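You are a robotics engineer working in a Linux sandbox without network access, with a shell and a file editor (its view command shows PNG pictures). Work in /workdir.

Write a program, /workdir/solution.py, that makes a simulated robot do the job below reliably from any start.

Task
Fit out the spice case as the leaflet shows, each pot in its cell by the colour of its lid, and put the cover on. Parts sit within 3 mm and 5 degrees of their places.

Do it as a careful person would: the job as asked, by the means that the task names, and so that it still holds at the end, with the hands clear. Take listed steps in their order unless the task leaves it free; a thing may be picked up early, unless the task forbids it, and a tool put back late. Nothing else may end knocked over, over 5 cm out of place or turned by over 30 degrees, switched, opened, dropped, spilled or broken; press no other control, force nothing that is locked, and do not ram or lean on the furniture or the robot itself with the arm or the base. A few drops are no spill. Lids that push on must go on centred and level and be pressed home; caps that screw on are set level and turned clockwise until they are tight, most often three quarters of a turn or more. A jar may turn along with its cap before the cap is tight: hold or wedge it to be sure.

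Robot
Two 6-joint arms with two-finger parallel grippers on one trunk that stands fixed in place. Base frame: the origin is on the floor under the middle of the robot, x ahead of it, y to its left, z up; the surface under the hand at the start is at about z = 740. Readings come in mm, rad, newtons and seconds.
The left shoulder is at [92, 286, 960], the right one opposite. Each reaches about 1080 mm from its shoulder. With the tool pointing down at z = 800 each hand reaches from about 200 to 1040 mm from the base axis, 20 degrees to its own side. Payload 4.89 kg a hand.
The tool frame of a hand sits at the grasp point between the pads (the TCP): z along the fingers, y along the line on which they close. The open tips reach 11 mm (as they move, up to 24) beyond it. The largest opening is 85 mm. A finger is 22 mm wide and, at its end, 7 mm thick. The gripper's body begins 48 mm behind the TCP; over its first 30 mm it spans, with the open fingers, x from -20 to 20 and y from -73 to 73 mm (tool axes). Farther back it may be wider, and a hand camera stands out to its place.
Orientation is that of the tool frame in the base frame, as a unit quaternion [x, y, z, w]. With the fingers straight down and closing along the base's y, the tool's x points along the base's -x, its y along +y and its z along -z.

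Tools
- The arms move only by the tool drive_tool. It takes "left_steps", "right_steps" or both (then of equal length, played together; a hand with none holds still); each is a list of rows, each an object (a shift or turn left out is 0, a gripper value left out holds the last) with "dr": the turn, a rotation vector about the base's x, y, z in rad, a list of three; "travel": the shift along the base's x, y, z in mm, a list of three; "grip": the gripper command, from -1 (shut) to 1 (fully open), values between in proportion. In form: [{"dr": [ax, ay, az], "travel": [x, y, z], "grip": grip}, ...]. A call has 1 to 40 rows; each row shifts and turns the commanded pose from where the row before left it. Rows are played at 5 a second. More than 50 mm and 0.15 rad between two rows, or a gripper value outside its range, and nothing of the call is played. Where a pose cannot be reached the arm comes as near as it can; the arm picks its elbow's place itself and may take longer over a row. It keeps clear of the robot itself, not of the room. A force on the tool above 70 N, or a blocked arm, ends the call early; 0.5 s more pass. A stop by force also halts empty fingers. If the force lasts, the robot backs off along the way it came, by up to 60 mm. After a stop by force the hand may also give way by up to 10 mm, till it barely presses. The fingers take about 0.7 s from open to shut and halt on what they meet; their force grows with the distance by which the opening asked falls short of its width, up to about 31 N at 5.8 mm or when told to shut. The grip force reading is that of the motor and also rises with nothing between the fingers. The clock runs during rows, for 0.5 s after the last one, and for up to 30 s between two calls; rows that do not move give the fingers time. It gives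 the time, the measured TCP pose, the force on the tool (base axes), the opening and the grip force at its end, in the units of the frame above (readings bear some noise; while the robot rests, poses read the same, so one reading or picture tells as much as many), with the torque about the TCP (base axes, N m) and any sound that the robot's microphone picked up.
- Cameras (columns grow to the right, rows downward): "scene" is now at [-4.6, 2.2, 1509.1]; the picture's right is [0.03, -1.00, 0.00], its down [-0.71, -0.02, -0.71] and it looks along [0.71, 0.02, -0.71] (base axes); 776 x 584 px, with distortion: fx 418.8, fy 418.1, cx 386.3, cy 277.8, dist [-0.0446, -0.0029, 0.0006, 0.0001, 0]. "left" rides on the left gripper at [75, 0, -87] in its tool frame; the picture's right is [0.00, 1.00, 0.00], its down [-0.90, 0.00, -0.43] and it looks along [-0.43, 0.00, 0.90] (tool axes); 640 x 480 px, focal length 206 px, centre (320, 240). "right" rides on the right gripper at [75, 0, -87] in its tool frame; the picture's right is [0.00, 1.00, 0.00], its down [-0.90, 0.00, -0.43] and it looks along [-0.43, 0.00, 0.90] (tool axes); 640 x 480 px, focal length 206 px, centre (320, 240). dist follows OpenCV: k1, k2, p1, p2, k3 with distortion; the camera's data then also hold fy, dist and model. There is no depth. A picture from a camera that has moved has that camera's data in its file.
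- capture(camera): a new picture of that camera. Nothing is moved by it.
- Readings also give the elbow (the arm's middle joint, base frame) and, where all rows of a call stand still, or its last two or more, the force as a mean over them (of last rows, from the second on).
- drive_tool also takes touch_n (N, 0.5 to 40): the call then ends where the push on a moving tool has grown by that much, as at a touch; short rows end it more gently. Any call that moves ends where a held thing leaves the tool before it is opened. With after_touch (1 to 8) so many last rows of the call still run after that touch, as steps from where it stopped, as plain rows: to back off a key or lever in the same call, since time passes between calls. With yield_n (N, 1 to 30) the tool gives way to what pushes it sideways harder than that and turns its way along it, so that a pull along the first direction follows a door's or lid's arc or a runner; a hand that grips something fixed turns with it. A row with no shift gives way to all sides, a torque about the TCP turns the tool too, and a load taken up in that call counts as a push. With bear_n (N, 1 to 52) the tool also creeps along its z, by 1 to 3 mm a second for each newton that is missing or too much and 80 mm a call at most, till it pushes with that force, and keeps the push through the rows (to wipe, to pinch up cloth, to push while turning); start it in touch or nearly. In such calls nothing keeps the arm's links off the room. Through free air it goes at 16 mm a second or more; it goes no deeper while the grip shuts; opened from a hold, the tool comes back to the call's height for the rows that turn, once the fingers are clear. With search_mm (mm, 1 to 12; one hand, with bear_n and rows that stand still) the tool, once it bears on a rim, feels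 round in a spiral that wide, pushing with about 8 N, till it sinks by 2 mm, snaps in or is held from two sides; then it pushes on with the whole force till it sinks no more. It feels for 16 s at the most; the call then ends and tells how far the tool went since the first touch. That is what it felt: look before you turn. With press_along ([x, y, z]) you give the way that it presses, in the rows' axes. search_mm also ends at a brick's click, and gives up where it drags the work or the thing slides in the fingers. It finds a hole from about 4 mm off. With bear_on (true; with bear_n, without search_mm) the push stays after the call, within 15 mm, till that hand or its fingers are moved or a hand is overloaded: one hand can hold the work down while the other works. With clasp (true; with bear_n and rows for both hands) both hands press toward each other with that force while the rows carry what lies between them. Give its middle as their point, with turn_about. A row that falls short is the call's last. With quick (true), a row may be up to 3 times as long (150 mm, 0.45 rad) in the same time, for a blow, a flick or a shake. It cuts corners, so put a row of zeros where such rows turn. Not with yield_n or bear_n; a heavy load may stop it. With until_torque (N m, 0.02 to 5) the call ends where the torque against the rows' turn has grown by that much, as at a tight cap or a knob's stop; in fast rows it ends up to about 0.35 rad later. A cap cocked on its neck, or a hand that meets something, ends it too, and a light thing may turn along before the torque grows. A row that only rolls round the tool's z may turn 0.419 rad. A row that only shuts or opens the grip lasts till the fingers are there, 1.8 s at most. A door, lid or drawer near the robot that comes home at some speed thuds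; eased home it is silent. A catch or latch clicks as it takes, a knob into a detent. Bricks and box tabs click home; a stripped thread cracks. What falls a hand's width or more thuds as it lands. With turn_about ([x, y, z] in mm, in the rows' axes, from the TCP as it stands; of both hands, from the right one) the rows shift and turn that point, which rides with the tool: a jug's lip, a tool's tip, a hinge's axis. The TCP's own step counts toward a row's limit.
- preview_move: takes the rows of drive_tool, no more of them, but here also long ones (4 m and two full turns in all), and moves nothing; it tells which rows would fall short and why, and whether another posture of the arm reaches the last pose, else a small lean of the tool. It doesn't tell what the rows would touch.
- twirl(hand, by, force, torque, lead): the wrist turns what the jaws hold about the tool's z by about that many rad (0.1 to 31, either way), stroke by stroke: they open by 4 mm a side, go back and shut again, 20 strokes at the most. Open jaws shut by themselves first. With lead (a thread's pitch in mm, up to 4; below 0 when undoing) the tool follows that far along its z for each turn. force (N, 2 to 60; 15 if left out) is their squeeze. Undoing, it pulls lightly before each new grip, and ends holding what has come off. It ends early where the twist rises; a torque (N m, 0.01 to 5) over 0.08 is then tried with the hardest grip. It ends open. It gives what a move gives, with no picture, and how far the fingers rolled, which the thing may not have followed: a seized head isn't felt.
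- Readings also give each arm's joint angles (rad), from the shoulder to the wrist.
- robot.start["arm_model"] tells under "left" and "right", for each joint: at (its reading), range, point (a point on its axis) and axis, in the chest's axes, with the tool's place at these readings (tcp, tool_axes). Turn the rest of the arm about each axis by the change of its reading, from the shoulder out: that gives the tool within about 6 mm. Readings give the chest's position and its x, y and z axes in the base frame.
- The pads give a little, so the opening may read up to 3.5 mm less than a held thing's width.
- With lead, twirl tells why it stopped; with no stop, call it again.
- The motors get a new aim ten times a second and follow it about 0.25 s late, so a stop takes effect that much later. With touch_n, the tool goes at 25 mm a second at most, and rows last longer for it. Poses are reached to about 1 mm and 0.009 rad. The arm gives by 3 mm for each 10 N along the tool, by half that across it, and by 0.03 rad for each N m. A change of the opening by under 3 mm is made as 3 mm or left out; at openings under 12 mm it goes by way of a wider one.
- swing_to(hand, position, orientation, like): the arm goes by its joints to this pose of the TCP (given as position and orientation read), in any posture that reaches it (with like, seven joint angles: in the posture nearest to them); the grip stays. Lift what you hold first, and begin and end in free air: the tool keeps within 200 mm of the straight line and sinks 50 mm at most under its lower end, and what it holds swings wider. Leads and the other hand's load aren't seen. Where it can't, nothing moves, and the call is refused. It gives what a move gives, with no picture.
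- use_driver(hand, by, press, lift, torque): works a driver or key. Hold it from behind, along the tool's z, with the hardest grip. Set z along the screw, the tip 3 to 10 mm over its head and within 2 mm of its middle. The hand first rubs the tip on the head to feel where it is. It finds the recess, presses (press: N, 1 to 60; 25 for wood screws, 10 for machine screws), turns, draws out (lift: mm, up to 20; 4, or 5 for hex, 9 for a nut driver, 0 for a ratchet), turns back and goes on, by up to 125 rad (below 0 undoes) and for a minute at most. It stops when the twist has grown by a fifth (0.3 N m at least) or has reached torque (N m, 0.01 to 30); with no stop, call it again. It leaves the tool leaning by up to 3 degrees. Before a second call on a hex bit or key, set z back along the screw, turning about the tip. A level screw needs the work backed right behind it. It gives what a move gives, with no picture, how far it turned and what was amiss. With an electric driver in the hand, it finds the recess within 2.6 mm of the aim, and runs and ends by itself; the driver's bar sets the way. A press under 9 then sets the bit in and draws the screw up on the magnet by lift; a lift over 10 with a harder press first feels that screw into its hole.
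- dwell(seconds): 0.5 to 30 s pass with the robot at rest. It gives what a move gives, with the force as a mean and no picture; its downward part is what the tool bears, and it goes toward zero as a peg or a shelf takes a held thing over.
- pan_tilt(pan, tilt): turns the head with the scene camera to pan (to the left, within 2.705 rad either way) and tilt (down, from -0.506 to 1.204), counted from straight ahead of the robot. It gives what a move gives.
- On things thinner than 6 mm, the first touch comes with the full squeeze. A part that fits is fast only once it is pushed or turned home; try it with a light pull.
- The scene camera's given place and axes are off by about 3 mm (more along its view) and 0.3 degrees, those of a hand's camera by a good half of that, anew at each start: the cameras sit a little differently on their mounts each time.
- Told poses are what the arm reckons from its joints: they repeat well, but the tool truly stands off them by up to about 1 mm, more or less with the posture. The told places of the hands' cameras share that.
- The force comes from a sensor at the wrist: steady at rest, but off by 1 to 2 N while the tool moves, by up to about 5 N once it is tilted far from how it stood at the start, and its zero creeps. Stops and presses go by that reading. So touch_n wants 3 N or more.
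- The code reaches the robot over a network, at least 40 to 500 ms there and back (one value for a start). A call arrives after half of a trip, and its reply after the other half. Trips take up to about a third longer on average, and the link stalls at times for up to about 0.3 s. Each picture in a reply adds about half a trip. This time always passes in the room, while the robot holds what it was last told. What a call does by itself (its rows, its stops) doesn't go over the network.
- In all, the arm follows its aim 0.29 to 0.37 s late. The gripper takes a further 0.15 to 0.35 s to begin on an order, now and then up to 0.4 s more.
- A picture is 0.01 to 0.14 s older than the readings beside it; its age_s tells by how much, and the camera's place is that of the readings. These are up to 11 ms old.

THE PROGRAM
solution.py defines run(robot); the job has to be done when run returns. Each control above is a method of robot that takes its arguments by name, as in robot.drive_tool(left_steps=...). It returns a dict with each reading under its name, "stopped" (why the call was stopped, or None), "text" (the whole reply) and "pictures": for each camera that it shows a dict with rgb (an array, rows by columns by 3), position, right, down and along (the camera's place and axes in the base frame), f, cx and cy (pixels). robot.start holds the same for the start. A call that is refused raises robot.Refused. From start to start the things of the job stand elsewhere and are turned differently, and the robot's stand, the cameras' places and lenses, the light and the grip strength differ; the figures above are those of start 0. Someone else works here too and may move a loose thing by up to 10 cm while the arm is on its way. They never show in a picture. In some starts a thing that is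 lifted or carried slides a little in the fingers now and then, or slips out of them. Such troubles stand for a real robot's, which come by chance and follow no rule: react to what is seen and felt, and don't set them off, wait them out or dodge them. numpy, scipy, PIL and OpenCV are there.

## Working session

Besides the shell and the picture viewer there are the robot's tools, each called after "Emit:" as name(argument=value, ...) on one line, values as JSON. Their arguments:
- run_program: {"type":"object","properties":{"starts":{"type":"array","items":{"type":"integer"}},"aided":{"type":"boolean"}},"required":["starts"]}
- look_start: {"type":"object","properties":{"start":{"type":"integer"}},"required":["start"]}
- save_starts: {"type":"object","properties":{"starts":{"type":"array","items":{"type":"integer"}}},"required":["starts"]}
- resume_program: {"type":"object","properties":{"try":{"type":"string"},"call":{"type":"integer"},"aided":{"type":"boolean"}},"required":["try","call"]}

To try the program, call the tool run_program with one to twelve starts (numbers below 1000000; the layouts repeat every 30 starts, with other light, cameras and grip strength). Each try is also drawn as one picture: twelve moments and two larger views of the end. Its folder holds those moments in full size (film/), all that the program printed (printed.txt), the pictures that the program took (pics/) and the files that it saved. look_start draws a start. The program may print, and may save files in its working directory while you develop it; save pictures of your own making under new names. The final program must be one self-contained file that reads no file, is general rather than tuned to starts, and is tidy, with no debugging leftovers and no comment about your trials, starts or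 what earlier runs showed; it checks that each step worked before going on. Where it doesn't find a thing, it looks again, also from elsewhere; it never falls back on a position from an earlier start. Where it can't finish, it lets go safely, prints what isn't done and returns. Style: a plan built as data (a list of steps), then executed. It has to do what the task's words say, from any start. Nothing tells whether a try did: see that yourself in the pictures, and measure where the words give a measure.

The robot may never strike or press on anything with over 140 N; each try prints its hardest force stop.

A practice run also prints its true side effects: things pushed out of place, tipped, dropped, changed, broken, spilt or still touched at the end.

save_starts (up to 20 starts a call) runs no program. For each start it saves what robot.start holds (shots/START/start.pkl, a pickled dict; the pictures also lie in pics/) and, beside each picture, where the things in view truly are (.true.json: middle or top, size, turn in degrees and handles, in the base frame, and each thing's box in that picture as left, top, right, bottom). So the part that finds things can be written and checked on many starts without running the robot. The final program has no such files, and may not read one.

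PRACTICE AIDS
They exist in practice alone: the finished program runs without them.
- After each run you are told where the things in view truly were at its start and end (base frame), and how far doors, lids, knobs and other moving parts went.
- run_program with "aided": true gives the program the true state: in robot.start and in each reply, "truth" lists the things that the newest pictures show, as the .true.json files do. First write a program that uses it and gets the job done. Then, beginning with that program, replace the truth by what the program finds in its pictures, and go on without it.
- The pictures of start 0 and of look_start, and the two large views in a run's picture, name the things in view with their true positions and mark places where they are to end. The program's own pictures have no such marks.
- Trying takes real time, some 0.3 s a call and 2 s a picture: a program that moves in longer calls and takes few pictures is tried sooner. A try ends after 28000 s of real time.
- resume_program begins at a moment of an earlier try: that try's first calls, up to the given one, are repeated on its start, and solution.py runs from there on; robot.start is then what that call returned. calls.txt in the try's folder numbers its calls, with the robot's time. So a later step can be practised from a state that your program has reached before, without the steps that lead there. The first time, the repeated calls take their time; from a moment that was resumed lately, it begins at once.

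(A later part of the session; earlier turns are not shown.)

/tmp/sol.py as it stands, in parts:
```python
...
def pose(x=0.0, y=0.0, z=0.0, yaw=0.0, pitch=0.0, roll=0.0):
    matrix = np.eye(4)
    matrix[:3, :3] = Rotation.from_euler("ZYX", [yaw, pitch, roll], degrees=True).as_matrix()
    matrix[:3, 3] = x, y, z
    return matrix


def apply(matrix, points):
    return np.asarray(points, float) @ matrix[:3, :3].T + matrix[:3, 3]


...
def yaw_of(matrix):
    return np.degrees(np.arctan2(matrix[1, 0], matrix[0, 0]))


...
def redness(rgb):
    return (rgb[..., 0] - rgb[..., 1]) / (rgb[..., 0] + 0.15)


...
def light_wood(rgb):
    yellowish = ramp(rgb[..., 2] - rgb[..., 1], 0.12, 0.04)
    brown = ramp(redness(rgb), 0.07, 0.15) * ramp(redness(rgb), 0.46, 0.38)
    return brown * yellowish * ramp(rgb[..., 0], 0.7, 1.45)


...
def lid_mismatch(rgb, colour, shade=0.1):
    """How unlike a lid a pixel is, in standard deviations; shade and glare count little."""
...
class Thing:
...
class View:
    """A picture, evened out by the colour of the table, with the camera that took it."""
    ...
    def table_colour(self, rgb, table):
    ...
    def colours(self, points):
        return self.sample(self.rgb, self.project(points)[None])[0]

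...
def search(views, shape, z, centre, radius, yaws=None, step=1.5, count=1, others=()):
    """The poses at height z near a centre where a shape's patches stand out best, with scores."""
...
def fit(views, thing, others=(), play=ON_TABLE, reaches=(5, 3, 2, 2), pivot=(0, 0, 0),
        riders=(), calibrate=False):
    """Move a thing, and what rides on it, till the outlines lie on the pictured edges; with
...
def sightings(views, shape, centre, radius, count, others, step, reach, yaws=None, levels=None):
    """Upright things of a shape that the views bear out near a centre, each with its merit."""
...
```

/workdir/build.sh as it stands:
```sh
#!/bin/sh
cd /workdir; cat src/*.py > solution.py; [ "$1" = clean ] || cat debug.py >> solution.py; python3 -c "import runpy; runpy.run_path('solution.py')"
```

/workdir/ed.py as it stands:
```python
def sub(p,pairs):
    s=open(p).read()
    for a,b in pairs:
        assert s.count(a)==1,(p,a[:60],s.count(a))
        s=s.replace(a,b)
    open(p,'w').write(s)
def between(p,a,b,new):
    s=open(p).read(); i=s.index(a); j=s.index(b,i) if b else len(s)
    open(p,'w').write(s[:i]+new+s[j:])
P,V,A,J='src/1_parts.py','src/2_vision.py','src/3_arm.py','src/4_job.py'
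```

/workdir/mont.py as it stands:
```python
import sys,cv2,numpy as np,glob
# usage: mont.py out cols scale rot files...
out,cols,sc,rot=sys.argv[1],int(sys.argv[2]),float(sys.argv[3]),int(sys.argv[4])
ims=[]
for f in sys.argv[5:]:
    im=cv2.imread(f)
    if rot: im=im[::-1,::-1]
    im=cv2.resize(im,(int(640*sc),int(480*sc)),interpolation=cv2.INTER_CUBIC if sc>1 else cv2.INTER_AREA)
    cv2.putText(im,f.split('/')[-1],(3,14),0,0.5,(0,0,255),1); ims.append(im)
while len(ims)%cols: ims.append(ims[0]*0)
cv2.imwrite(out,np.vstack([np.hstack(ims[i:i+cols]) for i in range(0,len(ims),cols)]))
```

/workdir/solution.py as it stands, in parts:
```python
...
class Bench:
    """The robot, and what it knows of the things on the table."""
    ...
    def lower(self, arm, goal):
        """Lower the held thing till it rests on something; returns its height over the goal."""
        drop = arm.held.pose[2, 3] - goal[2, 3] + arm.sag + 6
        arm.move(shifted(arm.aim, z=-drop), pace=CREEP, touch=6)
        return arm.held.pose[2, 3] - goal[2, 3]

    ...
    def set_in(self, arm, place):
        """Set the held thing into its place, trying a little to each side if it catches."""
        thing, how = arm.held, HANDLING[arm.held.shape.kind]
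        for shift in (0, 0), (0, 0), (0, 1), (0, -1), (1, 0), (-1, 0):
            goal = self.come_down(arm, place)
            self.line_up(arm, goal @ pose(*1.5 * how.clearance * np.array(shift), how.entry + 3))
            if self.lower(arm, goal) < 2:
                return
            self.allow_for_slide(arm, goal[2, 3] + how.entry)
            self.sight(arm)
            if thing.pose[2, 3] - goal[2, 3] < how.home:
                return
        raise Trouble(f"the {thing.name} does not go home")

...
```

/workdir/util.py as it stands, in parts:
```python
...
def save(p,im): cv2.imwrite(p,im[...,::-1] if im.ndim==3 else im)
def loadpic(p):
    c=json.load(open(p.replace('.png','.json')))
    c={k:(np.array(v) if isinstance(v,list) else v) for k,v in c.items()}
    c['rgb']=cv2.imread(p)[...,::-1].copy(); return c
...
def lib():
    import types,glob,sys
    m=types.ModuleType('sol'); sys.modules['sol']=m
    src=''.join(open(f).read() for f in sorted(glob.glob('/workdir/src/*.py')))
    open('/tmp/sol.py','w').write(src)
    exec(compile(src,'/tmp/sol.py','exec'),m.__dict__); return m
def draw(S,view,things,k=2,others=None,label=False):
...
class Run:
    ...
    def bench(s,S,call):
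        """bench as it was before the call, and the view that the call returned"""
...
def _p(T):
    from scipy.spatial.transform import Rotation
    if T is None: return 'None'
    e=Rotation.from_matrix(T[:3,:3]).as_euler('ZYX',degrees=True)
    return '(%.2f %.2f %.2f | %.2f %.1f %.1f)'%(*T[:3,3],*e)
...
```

View /tmp/m.png

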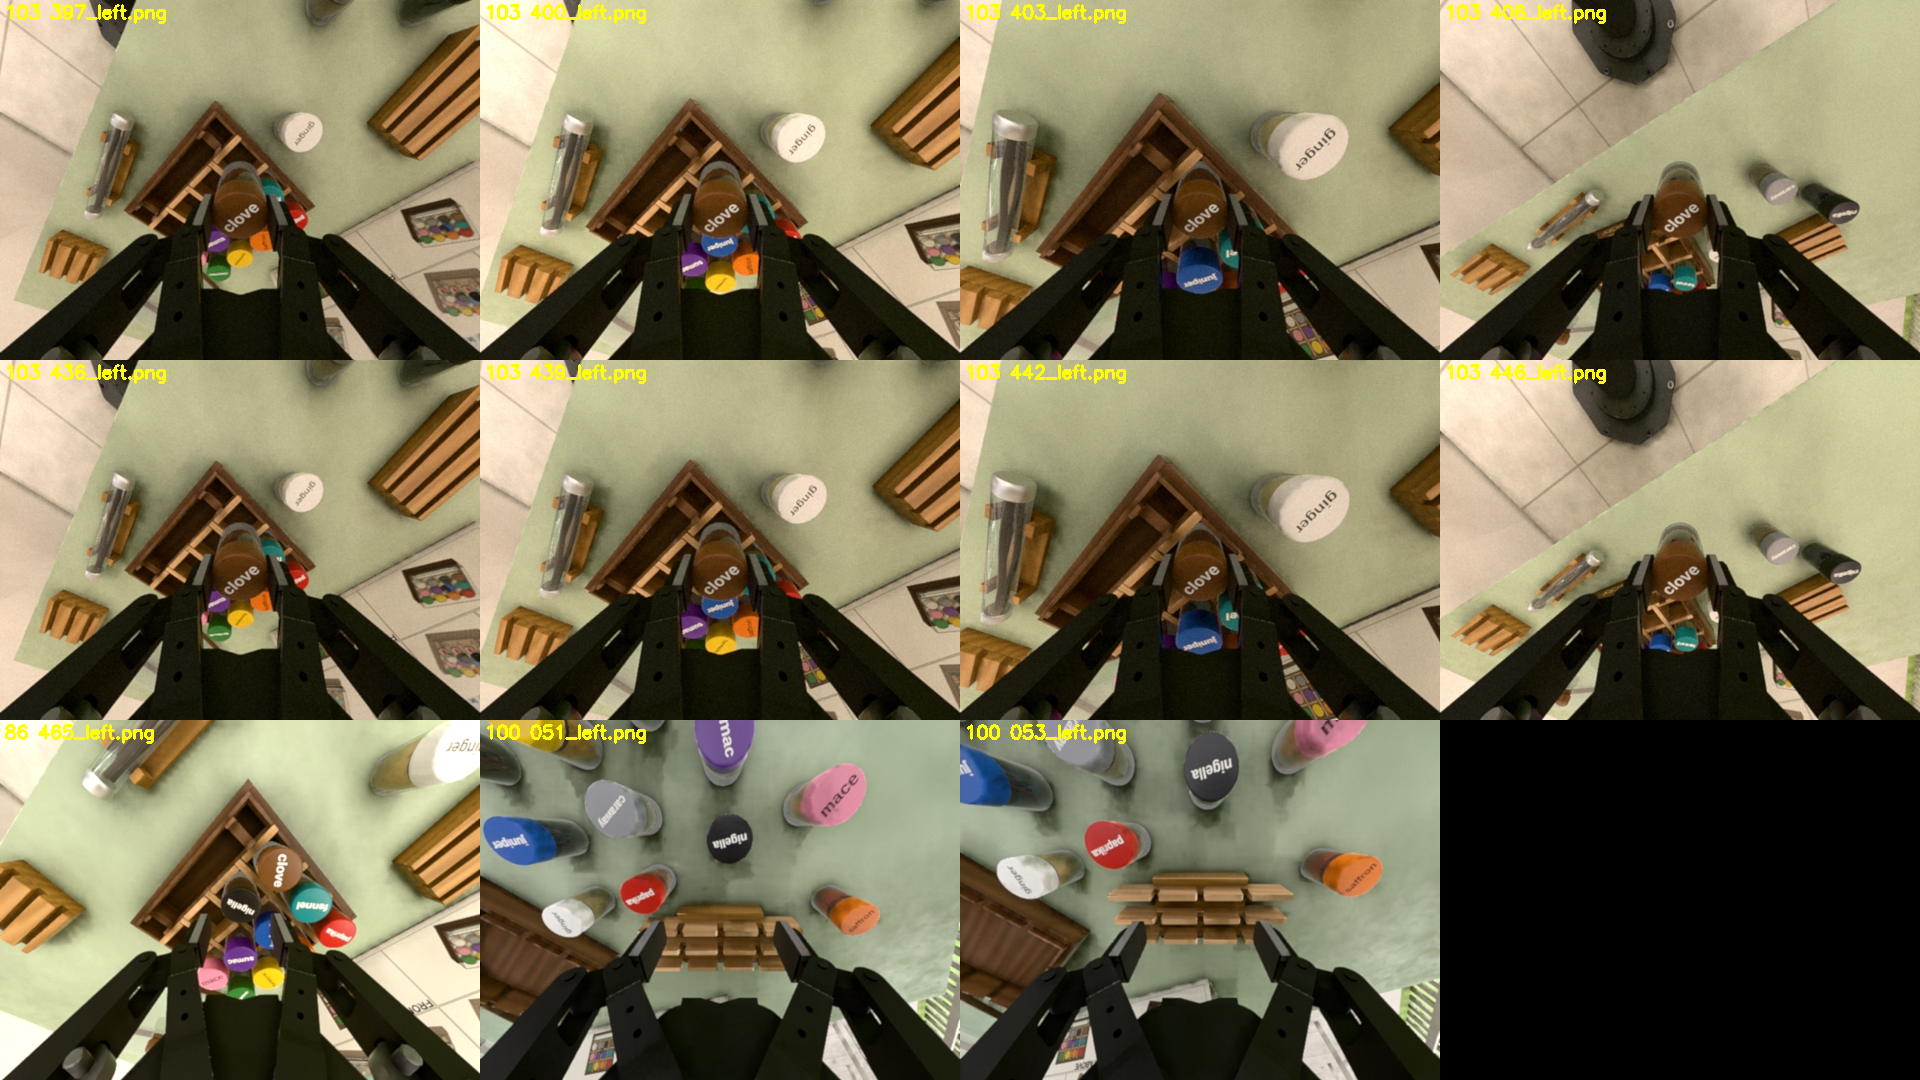

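```bash
cd /workdir && PYTHONPATH=. python3 - <<'E'
from ed import *
sub(J,[('''how.entry + 3))
            if self.lower(arm, goal) < 2:
                return
            self.allow_for_slide''','''how.entry + 3))
            if self.lower(arm, goal) < how.home:
                return
            self.allow_for_slide''')])
E
./build.sh; cat >> solution.py <<'E'

_st2=Bench.see_through
Bench.see_through=lambda s,step: sum(p.fitted for p in s.parts)<1 and _st2(s,step)
E
python3 mont.py /tmp/m.png 3 0.9 0 runs/047_start86/pics/049_scene.png runs/047_start86/pics/46[6-8]_*.png runs/047_start86/pics/484_scene.png; cat src/2_vision.py
```

```text
# ---------------------------------------------------------------- seeing

# How far a pose may give in a fit: mm along, then rad about, the thing's own axes.
ON_TABLE = (30, 30, 0.5, 1e-4, 1e-4, 0.2)
ANYHOW = (20, 20, 20, 0.3, 0.3, 0.3)
SEATED = (2, 2, 2, 0.02, 0.02, 0.02)
MOUNT_PLAY = (1.5, 1.5, 2.5, 0.003, 0.003, 0.003)

# The right half of the gripper in its own camera's picture, at openings of 8 and 85 mm.
GRIPPER_SHUT = np.array([(0, 368), (14, 368), (12, 305), (5, 290), (5, 248), (26, 248), (42, 290),
                         (84, 294), (300, 440), (300, 480), (0, 480)])
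GRIPPER_OPEN = np.array([(0, 364), (76, 364), (84, 335), (66, 290), (68, 260), (96, 260),
                         (146, 316), (208, 322), (320, 440), (320, 480), (0, 480)])


class View:
    """A picture, evened out by the colour of the table, with the camera that took it."""

    def __init__(self, picture, table, mount, opening=None):
        self.told = np.eye(4)
        self.told[:3] = np.array([picture[k] for k in ("right", "down", "along", "position")]).T
        self.mount = mount
        self.focal = np.array([picture["f"], picture.get("fy", picture["f"])])
        self.centre = np.array([picture["cx"], picture["cy"]])
        self.distortion = picture.get("dist")
        rgb = np.asarray(picture["rgb"], np.float32)
        self.clear = np.ones(rgb.shape[:2], np.float32)
        if opening is not None:
            share = (opening - 8) / 77
            half = GRIPPER_SHUT + (GRIPPER_OPEN - GRIPPER_SHUT) * (share, share ** 3)
            for side in (-1, 1):
                cv2.fillPoly(self.clear, [np.int32(half * (side, 1) + (self.centre[0], 0))], 0)
        self.rgb = rgb / self.table_colour(rgb, table)

    def table_colour(self, rgb, table):
        rows, columns = (5 * index for index in np.nonzero(self.clear[::5, ::5]))
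        flat = (np.column_stack([columns, rows]) - self.centre) / self.focal
        rays = np.column_stack([flat, np.ones(len(flat))]) @ self.camera[:3, :3].T
        spots = self.eye + rays * (TABLE - self.eye[2]) / np.minimum(rays[:, 2:], -1e-3)
        pixels = rgb[rows, columns] + 1
        green = 1 - (pixels[:, 0] + pixels[:, 2]) / (2 * pixels[:, 1])
        bare = (table.covers(spots) & (green > 0.06) & (green < 0.26)
                & (pixels[:, 1] > 70) & (pixels[:, 0] < 1.08 * pixels[:, 1]))
        return np.median(pixels[bare] if bare.sum() > 50 else pixels, 0)

    @property
    def camera(self):
        return self.told @ nudge(self.mount)

    @property
    def eye(self):
        return self.camera[:3, 3]

    def project(self, points):
        local = apply(inv(self.camera), points)
        flat = np.clip(local[..., :2] / np.maximum(local[..., 2:], 1e-3), -1.8, 1.8)
        if self.distortion is not None:
            k1, k2, p1, p2, k3 = self.distortion
            r2 = np.minimum((flat ** 2).sum(-1, keepdims=True), 2.0)
            skew = 2 * (flat @ np.array([p2, p1]))[..., None]
            flat = flat * (1 + k1 * r2 + k2 * r2 ** 2 + k3 * r2 ** 3 + skew) + r2 * (p2, p1)
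        return flat * self.focal + self.centre

    @staticmethod
    def sample(image, pixels):
        return cv2.remap(image, np.float32(pixels), None, cv2.INTER_LINEAR)

    def shows(self, points):
        return self.sample(self.clear, self.project(points)[None])[0] > 0.99

    def colours(self, points):
        return self.sample(self.rgb, self.project(points)[None])[0]

    def without(self, things):
        """The same view, blind to where some things are."""
        view = copy(self)
        view.clear = self.clear.copy()
        corners = np.array(list(product((-1, 1), repeat=3)))
        for thing in things:
            for solid in thing.shape.solids:
                pixels = self.project(apply(thing.pose, solid.middle + corners * (solid.half + 1)))
                cv2.fillConvexPoly(view.clear, cv2.convexHull(np.int32(pixels.round())), 0)
        return view

    def level(self, grid, z):
        """The picture thrown onto a level plane, and where that plane is in sight."""
        pixels = self.project(np.dstack([grid, np.full(grid.shape[:2], z)]))
        return self.sample(self.rgb, pixels), np.float32(self.sample(self.clear, pixels) > 0.99)


def stencils(patch, half, step):
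    """Masks of a patch and of a band round it."""
    grid = square_grid((0, 0), half, step)
    gap = np.min([solid.distance(np.dstack([grid, np.full(grid.shape[:2], solid.middle[2])]))
                  for solid in patch.solids], 0)
    return np.float32(ramp(gap, step / 2, -step / 2)), np.float32((gap > 1) & (gap < 8))


def search(views, shape, z, centre, radius, yaws=None, step=1.5, count=1, others=()):
    """The poses at height z near a centre where a shape's patches stand out best, with scores."""
    half = 10 + norm(shape.extent)
    grid = square_grid(centre, radius + half, step)
    layers = []
    for patch in shape.patches:
        planes = [view.level(grid, z + patch.height) for view in views]
        layers.append((sum(np.float32(patch.likeness(rgb)) * seen for rgb, seen in planes),
                       sum(seen for _, seen in planes), stencils(patch, half, step)))
    margin, enough = int(half / step), 0.7 if len(views) == 1 else 2.0
    inner = grid[margin:-margin, margin:-margin]
    best, best_yaw = np.full(inner.shape[:2], -1.0), np.zeros(inner.shape[:2])
    for yaw in np.arange(0, shape.period or 1, max(2, 250 // half)) if yaws is None else yaws:
        turn, score = cv2.getRotationMatrix2D((margin, margin), -float(yaw), 1), 0
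        for likeness, seen, masks in layers:
            for sign, mask in zip((1, -1), masks):
                mask = cv2.warpAffine(mask, turn, mask.shape) / mask.sum()
                share = np.maximum(cv2.matchTemplate(seen, mask, cv2.TM_CCORR), enough)
                score = score + sign * cv2.matchTemplate(likeness, mask, cv2.TM_CCORR) / share
        best_yaw[score > best] = yaw
        best = np.maximum(best, score)
    best[norm(inner - np.asarray(centre)[:2], axis=-1) > radius] = -1
    found = []
    while len(found) < count and best.max() > -1:
        peak = np.unravel_index(best.argmax(), best.shape)
        place = pose(*inner[peak], z, best_yaw[peak])
        if not any(other.covers(place[:3, 3], 10) for other in others):
            found.append((best[peak] / len(layers), place))
        local = np.abs((inner - inner[peak]) @ place[:2, :2])
        best[(local[..., 0] < 0.7 * half) & (local[..., 1] < 20)] = -1
    return found


def visible_edges(view, thing, others):
    """Points on a thing's outline that the camera can see, with their tangents and normals."""
    shape, eye, turn = thing.shape, view.eye, thing.pose[:3, :3].T
    local_eye, up = apply(inv(thing.pose), eye), thing.pose[2, :3]
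    runs = [run for solid in shape.outline for run in solid.edges(local_eye, up, shape)]
    rows = np.vstack(runs + [np.empty((0, 9))])
    points, tangents = apply(thing.pose, rows[:, :3]), rows[:, 3:6] @ turn
    if not len(points):
        return points, points, points
    rays = points - eye
    normals = unit(np.cross(rays, tangents))
    normals *= np.sign((normals * (rows[:, 6:] @ turn)).sum(1))[:, None]
    beside = rays + normals * norm(rays, axis=1, keepdims=True) / view.focal[0]
    keep = view.shows(points) & view.shows(points + 4 * (beside - rays))
    keep &= thing.entry(eye, rays, -0.3) > 1
    if shape.gloss:
        keep &= thing.distance(points + 2 * rows[:, 6:] @ turn) > 2.5
    elif not shape.top_only:
        for ray in (0.8 * rays + 0.2 * beside, 2 * beside - rays):
            keep &= np.isinf(thing.entry(eye, ray, solids=shape.outline))
        if shape.kind == "case":
            keep &= np.isinf(thing.entry(eye, beside))
    for other in others:
        if other is not thing and other.pose is not None and keep.any():
            keep[keep] = other.entry(eye, rays[keep], 1.5) > 0.98
    return points[keep], tangents[keep], normals[keep]


def measure_edges(view, thing, others, reach):
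    """For each outline point: the pixels that a mm of its motion makes across the edge, the
    pixels by which the pictured edge lies outside it, and how distinct that edge is."""
    points, tangents, normals = visible_edges(view, thing, others)
    if not len(points):
        return points, points, np.zeros(0), np.zeros(0)
    pixels = view.project(points)
    along = unit(view.project(points + 0.1 * tangents) - pixels)
    across = along[:, ::-1] * (1, -1)
    gain = ((view.project(points + 0.1 * normals) - pixels) * across).sum(1) / 0.1
    across *= np.sign(gain)[:, None]
    steps = np.arange(-reach - 1.5, reach + 1.6, 0.5)
    lines = pixels[:, None] + steps[:, None] * across[:, None]
    rgb = np.mean([view.sample(view.rgb, lines + k * along[:, None]) for k in (-1, 0, 1)], 0)
    tone = thing.shape.tone(rgb)
    fall = (tone[:, :-4] + tone[:, 1:-3] - tone[:, 3:-1] - tone[:, 4:]) / 2
    before, here, after, steps = fall[:, :-2], fall[:, 1:-1], fall[:, 2:], steps[3:-3]
    peaks = np.where((here >= before) & (here > after), np.maximum(here, 0), 0)
    pick = np.arange(len(points)), (peaks * np.exp(-0.7 * (steps / reach) ** 2)).argmax(1)
    bend = np.minimum((before + after - 2 * here)[pick], -1e-6)
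    offsets = steps[pick[1]] + 0.5 * np.clip((before - after)[pick] / (2 * bend), -0.5, 0.5)
    return points, normals * np.abs(gain)[:, None], offsets, ramp(peaks[pick], 0.03, 0.1)


def motion_rows(frame, pivot, points, gains):
    """How edges move in the picture with shifts along, and turns about, a frame's axes."""
    levers = np.cross(points - apply(frame, pivot), gains)
    return np.hstack([gains @ frame[:3, :3], levers @ frame[:3, :3]])


def fit(views, thing, others=(), play=ON_TABLE, reaches=(5, 3, 2, 2), pivot=(0, 0, 0),
        riders=(), calibrate=False):
    """Move a thing, and what rides on it, till the outlines lie on the pictured edges; with
    calibrate, the views' mount moves too.  Returns the share of outline that is borne out."""
    start, mount = thing.pose, views[0].mount
    state = np.concatenate([np.zeros(6), mount, [0]])     # pose, mount, widening by blur
    spread = np.concatenate([play, MOUNT_PLAY, [0.15]])
    free = np.array([True] * 6 + [calibrate] * 6 + [True])
    support = 0.0
    for reach in reaches:
        rows, offsets, distinct = [], [], []
        for view, member in product(views, (thing, *riders)):
            points, gains, offset, weight = measure_edges(view, member, others, reach)
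            rows.append(np.hstack([motion_rows(thing.pose, pivot, points, gains),
                                   -motion_rows(view.camera, (0, 0, 0), points, gains),
                                   np.ones((len(points), 1))]))
            offsets.append(offset)
            distinct.append(weight)
        rows = (np.vstack(rows) * spread)[:, free]
        offsets, distinct = np.concatenate(offsets), np.concatenate(distinct)
        if len(offsets) < 20:
            return 0.0
        misses = offsets
        for scale in (reach, reach / 2, reach / 4, reach / 4):
            weighted = rows.T * (0.7 * distinct / (1 + (misses / scale) ** 2))
            step = np.linalg.solve(weighted @ rows + np.eye(free.sum()),
                                   weighted @ offsets - (state / spread)[free])
            misses = offsets - rows @ step
        state[free] += step * spread[free]
        thing.move_to(start @ nudge(state[:6], pivot), riders)
        mount[:] = state[6:12]
        support = np.mean(distinct * (np.abs(misses) < 1.0))
    return support


def table_top(centre, length, width, yaw):
    shape = Shape("table", [block(length, width, (-20, 0))], [], None, [], 180)
    return Thing("table", shape, pose(centre[0], centre[1], TABLE, yaw))


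def find_table(picture, mount):
    """The stretch of even colour before the robot that comes nearest to the table's size."""
    found = [(-250, None)]
    for centre in product(range(550, 1200, 150), [0]):
        grid = square_grid(centre, 900, 5)
        rgb, seen = View(picture, table_top(centre, 300, 800, 0), mount).level(grid, TABLE)
        bare = np.uint8(lit_table(cv2.blur(rgb, (3, 3))) * seen)
        bare = cv2.morphologyEx(bare, cv2.MORPH_OPEN, np.ones((4, 4), np.uint8))
        labels = cv2.connectedComponents(bare)[1]
        near = labels[(np.abs(grid - centre) < (120, 450)).all(-1)]
        spots = grid[np.isin(labels, near[near > 0])]
        if len(spots):
            middle, size, yaw = cv2.minAreaRect(np.float32(spots))
            found.append((-norm(np.sort(size) - TABLE_SIZE), table_top(middle, *size, yaw)))
    return best_first(found)[0][1]


def slot_darkness(views, case_pose):
    """How much darker the liner is where this pose of the case has its slots."""
    slots = [((x, 96.5), (0, -1)) for x in SHORT_SLOTS]
    slots += [((102 * side, y), (-side, 0)) for y in LONG_SLOTS for side in (-1, 1)]
    votes = []
    for view, ((x, y), (nx, ny)), z in product(views, slots, (20, 26, 32)):
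        sight = unit(apply(inv(case_pose), view.eye) - (x, y, z))
        points = apply(case_pose, [(x + k * ny, y + k * nx, z) for k in (-2, 0, 2, -9, -7, 7, 9)])
        if sight @ (nx, ny, 0) > 0.3 and sight[2] > 0.3 and view.shows(points).all():
            shade = np.log(view.colours(points)[:, 0] + 0.05)
            votes.append(min(shade[3:5].mean(), shade[5:].mean()) - shade[:3].mean())
    return np.mean(votes) if votes else 0.0


def evidence(views, divider, rivals, others):
    """Positive if the views show a divider's cut-outs where the first of two rival guesses has
    them, negative if where the second has."""
    half = divider.shape.extent[0]
    points = apply(divider.pose, list(product(np.arange(-half, half), (-4, 4), range(1, 36))))
    total = 0.0
    for view in views:
        rays, wood = points - view.eye, []
        for cut, whole in (rivals, rivals[::-1]):
            telling = (view.shows(points) & np.isinf(cut.entry(view.eye, rays, 1))
                       & np.isfinite(whole.entry(view.eye, rays, -1)))
            for other in others:
                if other is not divider and telling.any():
                    hidden = other.entry(view.eye, rays[telling], 1, other.shape.outline)
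                    telling[telling] = np.isinf(hidden)
            if telling.sum() >= 8:
                wood.append(np.mean(redness(view.colours(points[telling])) > 0.1))
        total += wood[1] - wood[0] if len(wood) == 2 else 0
    return total


def overlap(one, other):
    """Whether two things would have to share their room."""
    upright = not (one.is_stray or other.is_stray)
    gap = min(one.distance(other.spine, upright).min(), other.distance(one.spine, upright).min())
    if not upright:
        return gap < -1
    return gap < (8 if one.shape.tone is other.shape.tone else 2.5)


def best_first(pairs):
    return sorted(pairs, key=lambda pair: -pair[0])


def sightings(views, shape, centre, radius, count, others, step, reach, yaws=None, levels=None):
    """Upright things of a shape that the views bear out near a centre, each with its merit."""
    found, shunned = [], others if radius > 50 else ()
    for z in levels or [TABLE + level for level in shape.levels]:
        for score, place in search(views, shape, z, centre, radius, yaws, step, count, shunned):
            if score > 0.12:
                thing = Thing(shape.kind, shape, place)
                support = fit(views, thing, others, ON_TABLE, (reach, 3, 2, 2))
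                if support > 0.3:
                    found.append((shape.weight * score * support, thing))
    return best_first(found)


def contrast(views, thing, others, solids, likeness):
    """How much more of a likeness shows on some solids of a thing than just beside them."""
    pivot, inside, beside = thing.shape.pivot, [np.zeros(40)], [np.zeros(1)]
    size = max(norm(np.abs(solid.middle - pivot) + solid.half) for solid in solids)
    grid = square_grid((0, 0), 1.2 * size + 8, 2 + size / 100).reshape(-1, 2)
    for view in views:
        eye = view.eye
        points = apply(thing.pose, pivot) + grid @ view.camera[:3, :2].T
        points = points[view.shows(points)]
        rays = points[np.isfinite(thing.entry(eye, points - eye, 7, solids))] - eye
        if len(rays):
            front = np.min([other.entry(eye, rays, -1) for other in (thing, *others)], 0)
            shown = thing.entry(eye, rays, solids=solids) < front
            marks = likeness(view.colours(eye + rays))
            inside.append(marks[shown])
            beside.append(marks[~shown])
    return np.concatenate(inside).mean() - np.concatenate(beside).mean()


def agreement(views, open_views, thing, others):
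    """How well a thing's colour bears a pose out; a pot's jar, too, where the table is behind."""
    shape = thing.shape
    merit = contrast(views, thing, others, shape.outline, shape.colour or shape.patches[0].likeness)
    if shape.kind == "lying pot" and merit > 0:
        jar = contrast(open_views, thing, (), shape.solids, unlike_table)
        merit += np.clip(jar / 2, 0, 2 * merit)
    return merit


def shortlist(views, shape, place, count=64):
    """The attitudes at a place in which a thing's colour stands out best along its ground plan."""
    poses = np.array([turned(place, shape.pivot, *turn) for turn in shape.attitudes])
    if len(poses) <= count:
        return poses
    points, marks = shape.footprint @ poses[:, :3, :3].swapaxes(1, 2) + poses[:, None, :3, 3], 0
    for view in views:
        likeness = np.float32(shape.colour(view.rgb))
        contrast = (cv2.blur(likeness, (5, 5)) - cv2.blur(likeness, (35, 35))) * view.clear
        marks = marks + view.sample(contrast, view.project(points)).mean(1)
    return poses[np.argsort(-marks)[:count]]


def stray_sightings(views, plain, centre, radius, count, others, step, reach, seats):
    """Things of a shape that the views bear out near a centre, lying anyhow or in a seat."""
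    def rated(thing, near, play, reaches, odds=1.0):
        support = fit(views, thing, near, play, reaches, shape.pivot)
        thing.pose = max((turned(thing.pose, shape.pivot, *turn) for turn in shape.likenesses),
                         key=lambda like: like[2, 2])
        odds += 0.1 * min((thing.pose @ shape.standing)[2, 2], 0)        # seldom upside down
        return shape.weight * odds * support * agreement(views, open_views, thing, near), thing

    shape, places, open_views = plain.stray, [], [view.without(others) for view in views]
    for score, place in best_first(pair for z in range(0, 120, 12) for pair in search(
            views, shape, TABLE + z, centre, radius, None, step, count)):
        if score > 0.1 and all(norm((place - other)[:3, 3]) > 15 * step for other in places):
            places.append(place)
    del places[count:]
    if RACK in plain.levels:
        places += [seen.as_stray().pose for _, seen in sightings(
            views, plain, centre, radius, 2, others, step, reach, levels=[TABLE + RACK_TOP])]
    found = [rated(Thing(shape.kind, plain, seat).as_stray(), others, SEATED, (5, 3, 2, 2), 1.8)
             for seat in seats if norm(seat[:2, 3] - centre) < radius]
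    for place in places:
        near = [other for other in others if other.covers(place[:3, 3], shape.extent[0] + 50)]
        guesses = [Thing(shape.kind, shape, guess) for guess in shortlist(views, shape, place)]
        for thing in sorted(guesses, key=lambda it: -agreement(views, open_views, it, near))[:6]:
            found.append(rated(thing, near, ANYHOW, (2 * reach, reach, reach, 3, 2, 2)))
    return best_first(found)
```

View /tmp/m.png

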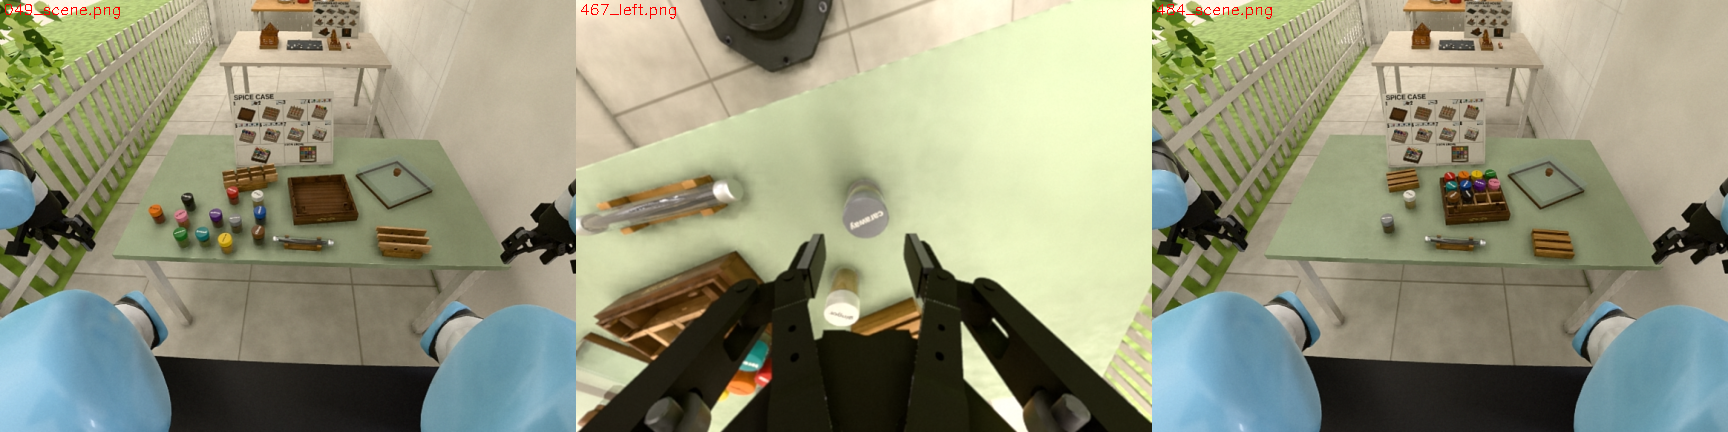

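Emit:
run_program(starts=[100,86], aided=true)

```text
start 100: the program ran to its end; ended at 233 s after 93 calls; force stops 0; side effects: none; picture: runs/048_start100/film.png
truly, at the start (base frame, mm): spice case middle [723.0, -142.0, 766.0], turned -70.0 degrees; long divider middle [791.0, 205.0, 776.0], turned -116.0 degrees; long divider middle [819.0, 191.0, 776.0], turned -116.0 degrees; long divider middle [848.0, 177.0, 776.0], turned -116.0 degrees; short divider middle [526.0, -391.0, 776.0], turned -106.0 degrees; short divider middle [557.0, -400.0, 776.0], turned -106.0 degrees; short divider middle [588.0, -409.0, 776.0], turned -106.0 degrees; paprika pot middle [702.0, 155.0, 773.0], turned -94.0 degrees; saffron pot middle [837.0, 358.0, 773.0], turned 124.0 degrees; turmeric pot middle [548.0, 167.0, 773.0], turned -80.0 degrees; cardamom pot middle [517.0, 363.0, 773.0], turned -3.0 degrees; fennel pot middle [553.0, 244.0, 773.0], turned 71.0 degrees; juniper pot middle [607.0, 85.0, 773.0], turned -108.0 degrees; sumac pot middle [626.0, 290.0, 773.0], turned -12.0 degrees; mace pot middle [703.0, 355.0, 773.0], turned 118.0 degrees; clove pot middle [519.0, 77.0, 773.0], turned 15.0 degrees
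truly, at the end (base frame, mm): spice case middle [723.0, -142.0, 766.0], turned -70.0 degrees; long divider middle [767.0, -126.0, 766.0], turned 110.0 degrees; long divider middle [819.0, 191.0, 776.0], turned -116.0 degrees; long divider middle [848.0, 177.0, 776.0], turned -116.0 degrees; short divider middle [526.0, -391.0, 776.0], turned -106.0 degrees; short divider middle [557.0, -400.0, 776.0], turned -106.0 degrees; short divider middle [588.0, -409.0, 776.0], turned -106.0 degrees; paprika pot middle [702.0, 155.0, 773.0], turned -94.0 degrees; saffron pot middle [837.0, 358.0, 773.0], turned 124.0 degrees; turmeric pot middle [548.0, 167.0, 773.0], turned -80.0 degrees; cardamom pot middle [517.0, 363.0, 773.0], turned -3.0 degrees; fennel pot middle [553.0, 244.0, 773.0], turned 71.0 degrees; juniper pot middle [607.0, 85.0, 773.0], turned -108.0 degrees; sumac pot middle [626.0, 290.0, 773.0], turned -12.0 degrees; mace pot middle [703.0, 355.0, 773.0], turned 118.0 degrees; clove pot middle [519.0, 77.0, 773.0], turned 15.0 degrees

start 86: the program ran to its end; ended at 165 s after 69 calls; force stops 0; side effects: none; picture: runs/048_start86/film.png
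truly, at the start (base frame, mm): spice case middle [741.0, -95.0, 766.0], turned -82.0 degrees; long divider middle [806.0, 175.0, 776.0], turned -74.0 degrees; long divider middle [837.0, 183.0, 776.0], turned -74.0 degrees; long divider middle [868.0, 192.0, 776.0], turned -74.0 degrees; short divider middle [510.0, -345.0, 776.0], turned -93.0 degrees; short divider middle [541.0, -347.0, 776.0], turned -93.0 degrees; short divider middle [573.0, -349.0, 776.0], turned -93.0 degrees; paprika pot middle [722.0, 231.0, 773.0], turned -117.0 degrees; saffron pot middle [621.0, 484.0, 773.0], turned 79.0 degrees; turmeric pot middle [506.0, 217.0, 773.0], turned 170.0 degrees; cardamom pot middle [523.0, 365.0, 773.0], turned 116.0 degrees; fennel pot middle [527.0, 295.0, 773.0], turned -94.0 degrees; juniper pot middle [627.0, 120.0, 773.0], turned 175.0 degrees; sumac pot middle [609.0, 269.0, 773.0], turned -94.0 degrees; mace pot middle [600.0, 386.0, 773.0], turned 137.0 degrees; clove pot middle [541.0, 117.0, 773.0], turned -19.0 degrees
truly, at the end (base frame, mm): spice case middle [741.0, -95.0, 766.0], turned -82.0 degrees; long divider middle [788.0, -89.0, 766.0], turned -82.0 degrees; long divider middle [837.0, 183.0, 776.0], turned -74.0 degrees; long divider middle [868.0, 192.0, 776.0], turned -74.0 degrees; short divider middle [510.0, -345.0, 776.0], turned -93.0 degrees; short divider middle [541.0, -347.0, 776.0], turned -93.0 degrees; short divider middle [573.0, -349.0, 776.0], turned -93.0 degrees; paprika pot middle [722.0, 231.0, 773.0], turned -117.0 degrees; saffron pot middle [621.0, 484.0, 773.0], turned 79.0 degrees; turmeric pot middle [506.0, 217.0, 773.0], turned 170.0 degrees; cardamom pot middle [523.0, 365.0, 773.0], turned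 116.0 degrees; fennel pot middle [527.0, 295.0, 773.0], turned -94.0 degrees; juniper pot middle [627.0, 120.0, 773.0], turned 175.0 degrees; sumac pot middle [609.0, 269.0, 773.0], turned -94.0 degrees; mace pot middle [600.0, 386.0, 773.0], turned 137.0 degrees; clove pot middle [541.0, 117.0, 773.0], turned -19.0 degrees
```

```bash
cd /workdir && cut -c1-170 runs/048_start100/printed.txt | grep -E "long divider|confirm|!" | head -24; cat > t58.py <<'E'
import util,numpy as np,cv2
from util import _p
S=util.lib()
R=util.Run('48:86'); b,_,_=R.bench(S,len(R.L)-1)
v=S.View(util.loadpic('runs/047_start86/pics/467_left.png'),b.table,b.arms[0].mount,56)
t=[p for p in b.parts if p.name=='grey pot'][0]; print(_p(t.pose))
P=S.apply(t.pose,[(x,y,65.6) for x in range(-14,15,2) for y in range(-14,15,2)])
raw=util.loadpic('runs/047_start86/pics/467_left.png')['rgb']
print('table',v.table_colour(np.float32(raw),b.table),'lid',np.median(v.colours(P),0),np.median(S.lid_mismatch(v.colours(P),'grey')))
print(S.search([v],t.shape,740,t.pose[:2,3],12,None,1,1)[0][0],[(m,_p(s.pose)) for m,s in S.sightings([v],t.shape,t.pose[:2,3],12,1,[],1,8)])
R=util.Run('48:100'); cs=[i for i,e in enumerate(R.L) if e[0]=='capture']; print([(i,R.L[i][1]['camera'][0]) for i in cs])
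E
python3 t58.py
```

```text
[c37 p17 t81]      long divider (847.43 176.14 758.22 | 63.72 0.0 -0.0) [0.37, 0.35, 0.31, 0.3, 0.29, 0.18, 0.15, 0.06]
[c37 p17 t81]      long divider (819.41 190.74 758.10 | 63.68 0.0 -0.0) [0.37, 0.35, 0.31, 0.3, 0.29, 0.18, 0.15, 0.06]
[c37 p17 t81]      long divider (790.60 204.66 758.08 | 63.79 0.0 -0.0) [0.37, 0.35, 0.31, 0.3, 0.29, 0.18, 0.15, 0.06]
[c37 p17 t81] STEP long divider (0.00 47.50 8.00 | 0.00 0.0 0.0)
[c41 p19 t105]   ! confirm the long divider is not where it was sup 0.50
[c41 p19 t105]   ! carry_out the long divider is not where it was sup 0.50
Trouble with the long divider: the long divider is not where it was.
[c63 p29 t165] STRAYS long divider [791. 205.] 0.35 (790.79 204.69 758.78 | 63.53 0.0 -0.1) [0.35, 0.34, 0.34, 0.28]
[c63 p29 t165]      long divider (847.60 175.95 757.83 | 63.76 -0.0 -0.0) [0.42]
[c63 p29 t165]      long divider (819.31 190.50 758.04 | 63.68 -0.0 -0.0) [0.42]
[c63 p29 t165]      long divider (790.77 204.70 758.00 | 63.53 0.0 0.0) [0.42]
[c63 p29 t165] STEP long divider (0.00 47.50 8.00 | 0.00 0.0 0.0)
[c67 p31 t179]   confirm long divider (790.42 204.48 758.66 | 63.56 -0.0 -0.0) moved (-0.35 0.21 0.66 | 0.03 -0.0 -0.0) [0.18]
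[c69 p32 t184]   confirm long divider (790.74 204.62 758.52 | 63.50 -0.0 -0.0) moved (0.26 -0.22 -0.14 | -0.06 -0.0 0.0) [0.69]
[c92 p38 t228]   seat long divider True (0.25 0.16 0.30 | 0.03 0.0 0.0) sup 1.00 looks 1
Not done: long divider, long divider, short divider, short divider, short divider, red pot, orange pot, yellow pot, green pot, teal pot, blue pot, purple pot, pink pot, b
(588.87 199.01 740.52 | -0.00 -0.0 0.0)
table [226. 234. 187.] lid [0.66 0.61 0.72] 1.6122317
0.49958887696266174 []
[(3, 's'), (5, 'r'), (7, 'r'), (9, 'r'), (11, 'r'), (14, 'l'), (16, 'l'), (18, 'l'), (20, 'l'), (22, 's'), (24, 'l'), (26, 'l'), (28, 'l'), (31, 'r'), (33, 'r'), (35, 'r'), (37, 's'), (39, 'l'), (41, 'l'), (44, 'l'), (46, 'l'), (48, 'l'), (51, 'r'), (53, 'r'), (55, 'r'), (57, 's'), (59, 'l'), (61, 'l'), (63, 'l'), (65, 'l'), (67, 'l'), (69, 'l'), (75, 'l'), (80, 'l'), (84, 'l'), (86, 'l'), (88, 'l'), (92, 'l')]
```

```bash
cd /workdir && cat > t59.py <<'E'
import util,numpy as np,cv2,re,glob,collections
from util import _p
S=util.lib()
R=util.Run('48:100'); v0=R.bench(S,39)[2]; b,_,v1=R.bench(S,41); V=[v0,v1]
t=min([p for p in b.parts if p.name=='long divider'],key=lambda p:p.pose[0,3]); O=[o for o in b.things if o is not t]
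near=S.yaw_of(t.pose)+np.arange(-6,7,1.5)
for z in (758,740):
    for sc,pl in S.search(V,t.shape,z,t.pose[:2,3],24,near,1,2):
        x=S.Thing('x',t.shape,pl); su=S.fit(V,x,O,S.ON_TABLE,(8,3,2,2)); print(z,'%.2f'%sc,_p(pl),'%.2f'%su,_p(x.pose))
P=S.apply(t.pose,[(x,0,36) for x in (-90,-80,-70,-35,-26,-18,18,26,35,70,80,90)])
for v in V: c=v.colours(P); print(np.median(c,0),np.median(S.redness(c)),S.light_wood(c))
ims=[np.hstack([S.draw(S,v,[t],3,b.things)[540:960,600:1350],cv2.resize(np.uint8(np.dstack([S.light_wood(v.rgb)*255]*3)),None,fx=3,fy=3)[540:960,600:1350]]) for v in V]
util.save('/tmp/m.png',np.vstack(ims))
M=collections.defaultdict(list)
for f in glob.glob('runs/03[89]_*/printed.txt'):
    for l in open(f):
        m=re.search(r'confirm (\D+) \(.*\[([\d.]+)',l)
        if m: M[m[1]].append(float(m[2]))
for k,v in M.items(): print(k,len(v),sorted(v)[:8],np.median(v))
E
python3 t59.py
```

```text
758 0.32 (787.60 206.66 758.00 | 65.29 0.0 0.0) 0.27 (788.82 205.28 758.30 | 66.65 -0.0 -0.0)
758 0.05 (812.60 195.66 758.00 | 69.79 0.0 0.0) 0.31 (815.69 190.68 758.06 | 69.75 -0.0 -0.0)
740 0.25 (793.60 202.66 740.00 | 66.79 0.0 0.0) 0.20 (793.31 201.83 740.10 | 66.67 0.0 -0.0)
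740 0.07 (775.60 220.66 740.00 | 63.79 0.0 0.0) 0.24 (776.34 221.68 739.95 | 63.58 -0.0 -0.0)
[0.76 0.61 0.47] 0.21586859 [0.   0.   0.   0.48 0.47 0.49 0.22 0.22 0.2  0.   0.   0.  ]
[1.15 0.87 0.74] 0.2260082 [0.8  0.79 0.74 0.55 0.53 0.55 0.63 0.65 0.65 0.56 0.52 0.47]Traceback (most recent call last):
  File "/workdir/t59.py", line 12, in <module>
    ims=[np.hstack([S.draw(S,v,[t],3,b.things)[540:960,600:1350],cv2.resize(np.uint8(np.dstack([S.light_wood(v.rgb)*255]*3)),None,fx=3,fy=3)[540:960,600:1350]]) for v in V]
                    ^^^^^^
AttributeError: module 'sol' has no attribute 'draw'
```

View /tmp/m.png

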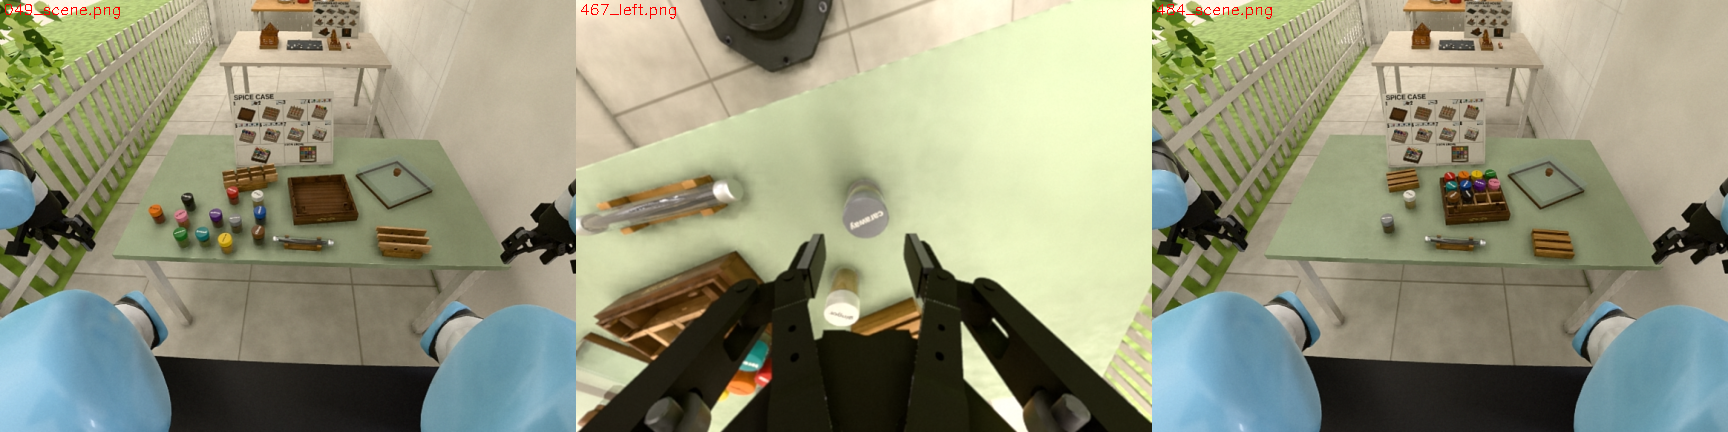

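```bash
cd /workdir && sed -i 's/S.draw/util.draw/' t59.py && python3 t59.py | tail -17
```

```text
[1.15 0.87 0.74] 0.2260082 [0.8  0.79 0.74 0.55 0.53 0.55 0.63 0.65 0.65 0.56 0.52 0.47]
long divider 157 [0.21, 0.22, 0.22, 0.24, 0.24, 0.25, 0.25, 0.25] 0.53
short divider 144 [0.12, 0.18, 0.18, 0.18, 0.19, 0.19, 0.21, 0.21] 0.5
red pot 24 [0.43, 0.46, 0.49, 0.51, 0.54, 0.57, 0.59, 0.61] 0.645
orange pot 29 [0.55, 0.67, 0.69, 0.72, 0.73, 0.74, 0.74, 0.74] 0.75
yellow pot 26 [0.22, 0.66, 0.66, 0.68, 0.7, 0.7, 0.71, 0.71] 0.75
green pot 30 [0.26, 0.44, 0.47, 0.48, 0.56, 0.6, 0.61, 0.62] 0.66
teal pot 26 [0.5, 0.58, 0.59, 0.6, 0.6, 0.61, 0.61, 0.62] 0.65
blue pot 24 [0.63, 0.66, 0.67, 0.67, 0.68, 0.68, 0.68, 0.69] 0.7
purple pot 26 [0.61, 0.62, 0.63, 0.65, 0.66, 0.67, 0.68, 0.68] 0.695
pink pot 34 [0.46, 0.64, 0.66, 0.68, 0.68, 0.69, 0.69, 0.7] 0.73
brown pot 29 [0.33, 0.33, 0.33, 0.33, 0.44, 0.55, 0.56, 0.57] 0.64
black pot 28 [0.32, 0.46, 0.48, 0.5, 0.52, 0.53, 0.54, 0.55] 0.62
grey pot 24 [0.22, 0.25, 0.26, 0.27, 0.28, 0.31, 0.35, 0.36] 0.395
white pot 24 [0.33, 0.41, 0.46, 0.56, 0.61, 0.64, 0.64, 0.66] 0.725
tube 48 [0.27, 0.31, 0.32, 0.33, 0.34, 0.34, 0.36, 0.37] 0.47
cover 25 [0.26, 0.27, 0.28, 0.32, 0.34, 0.36, 0.37, 0.37] 0.4
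```

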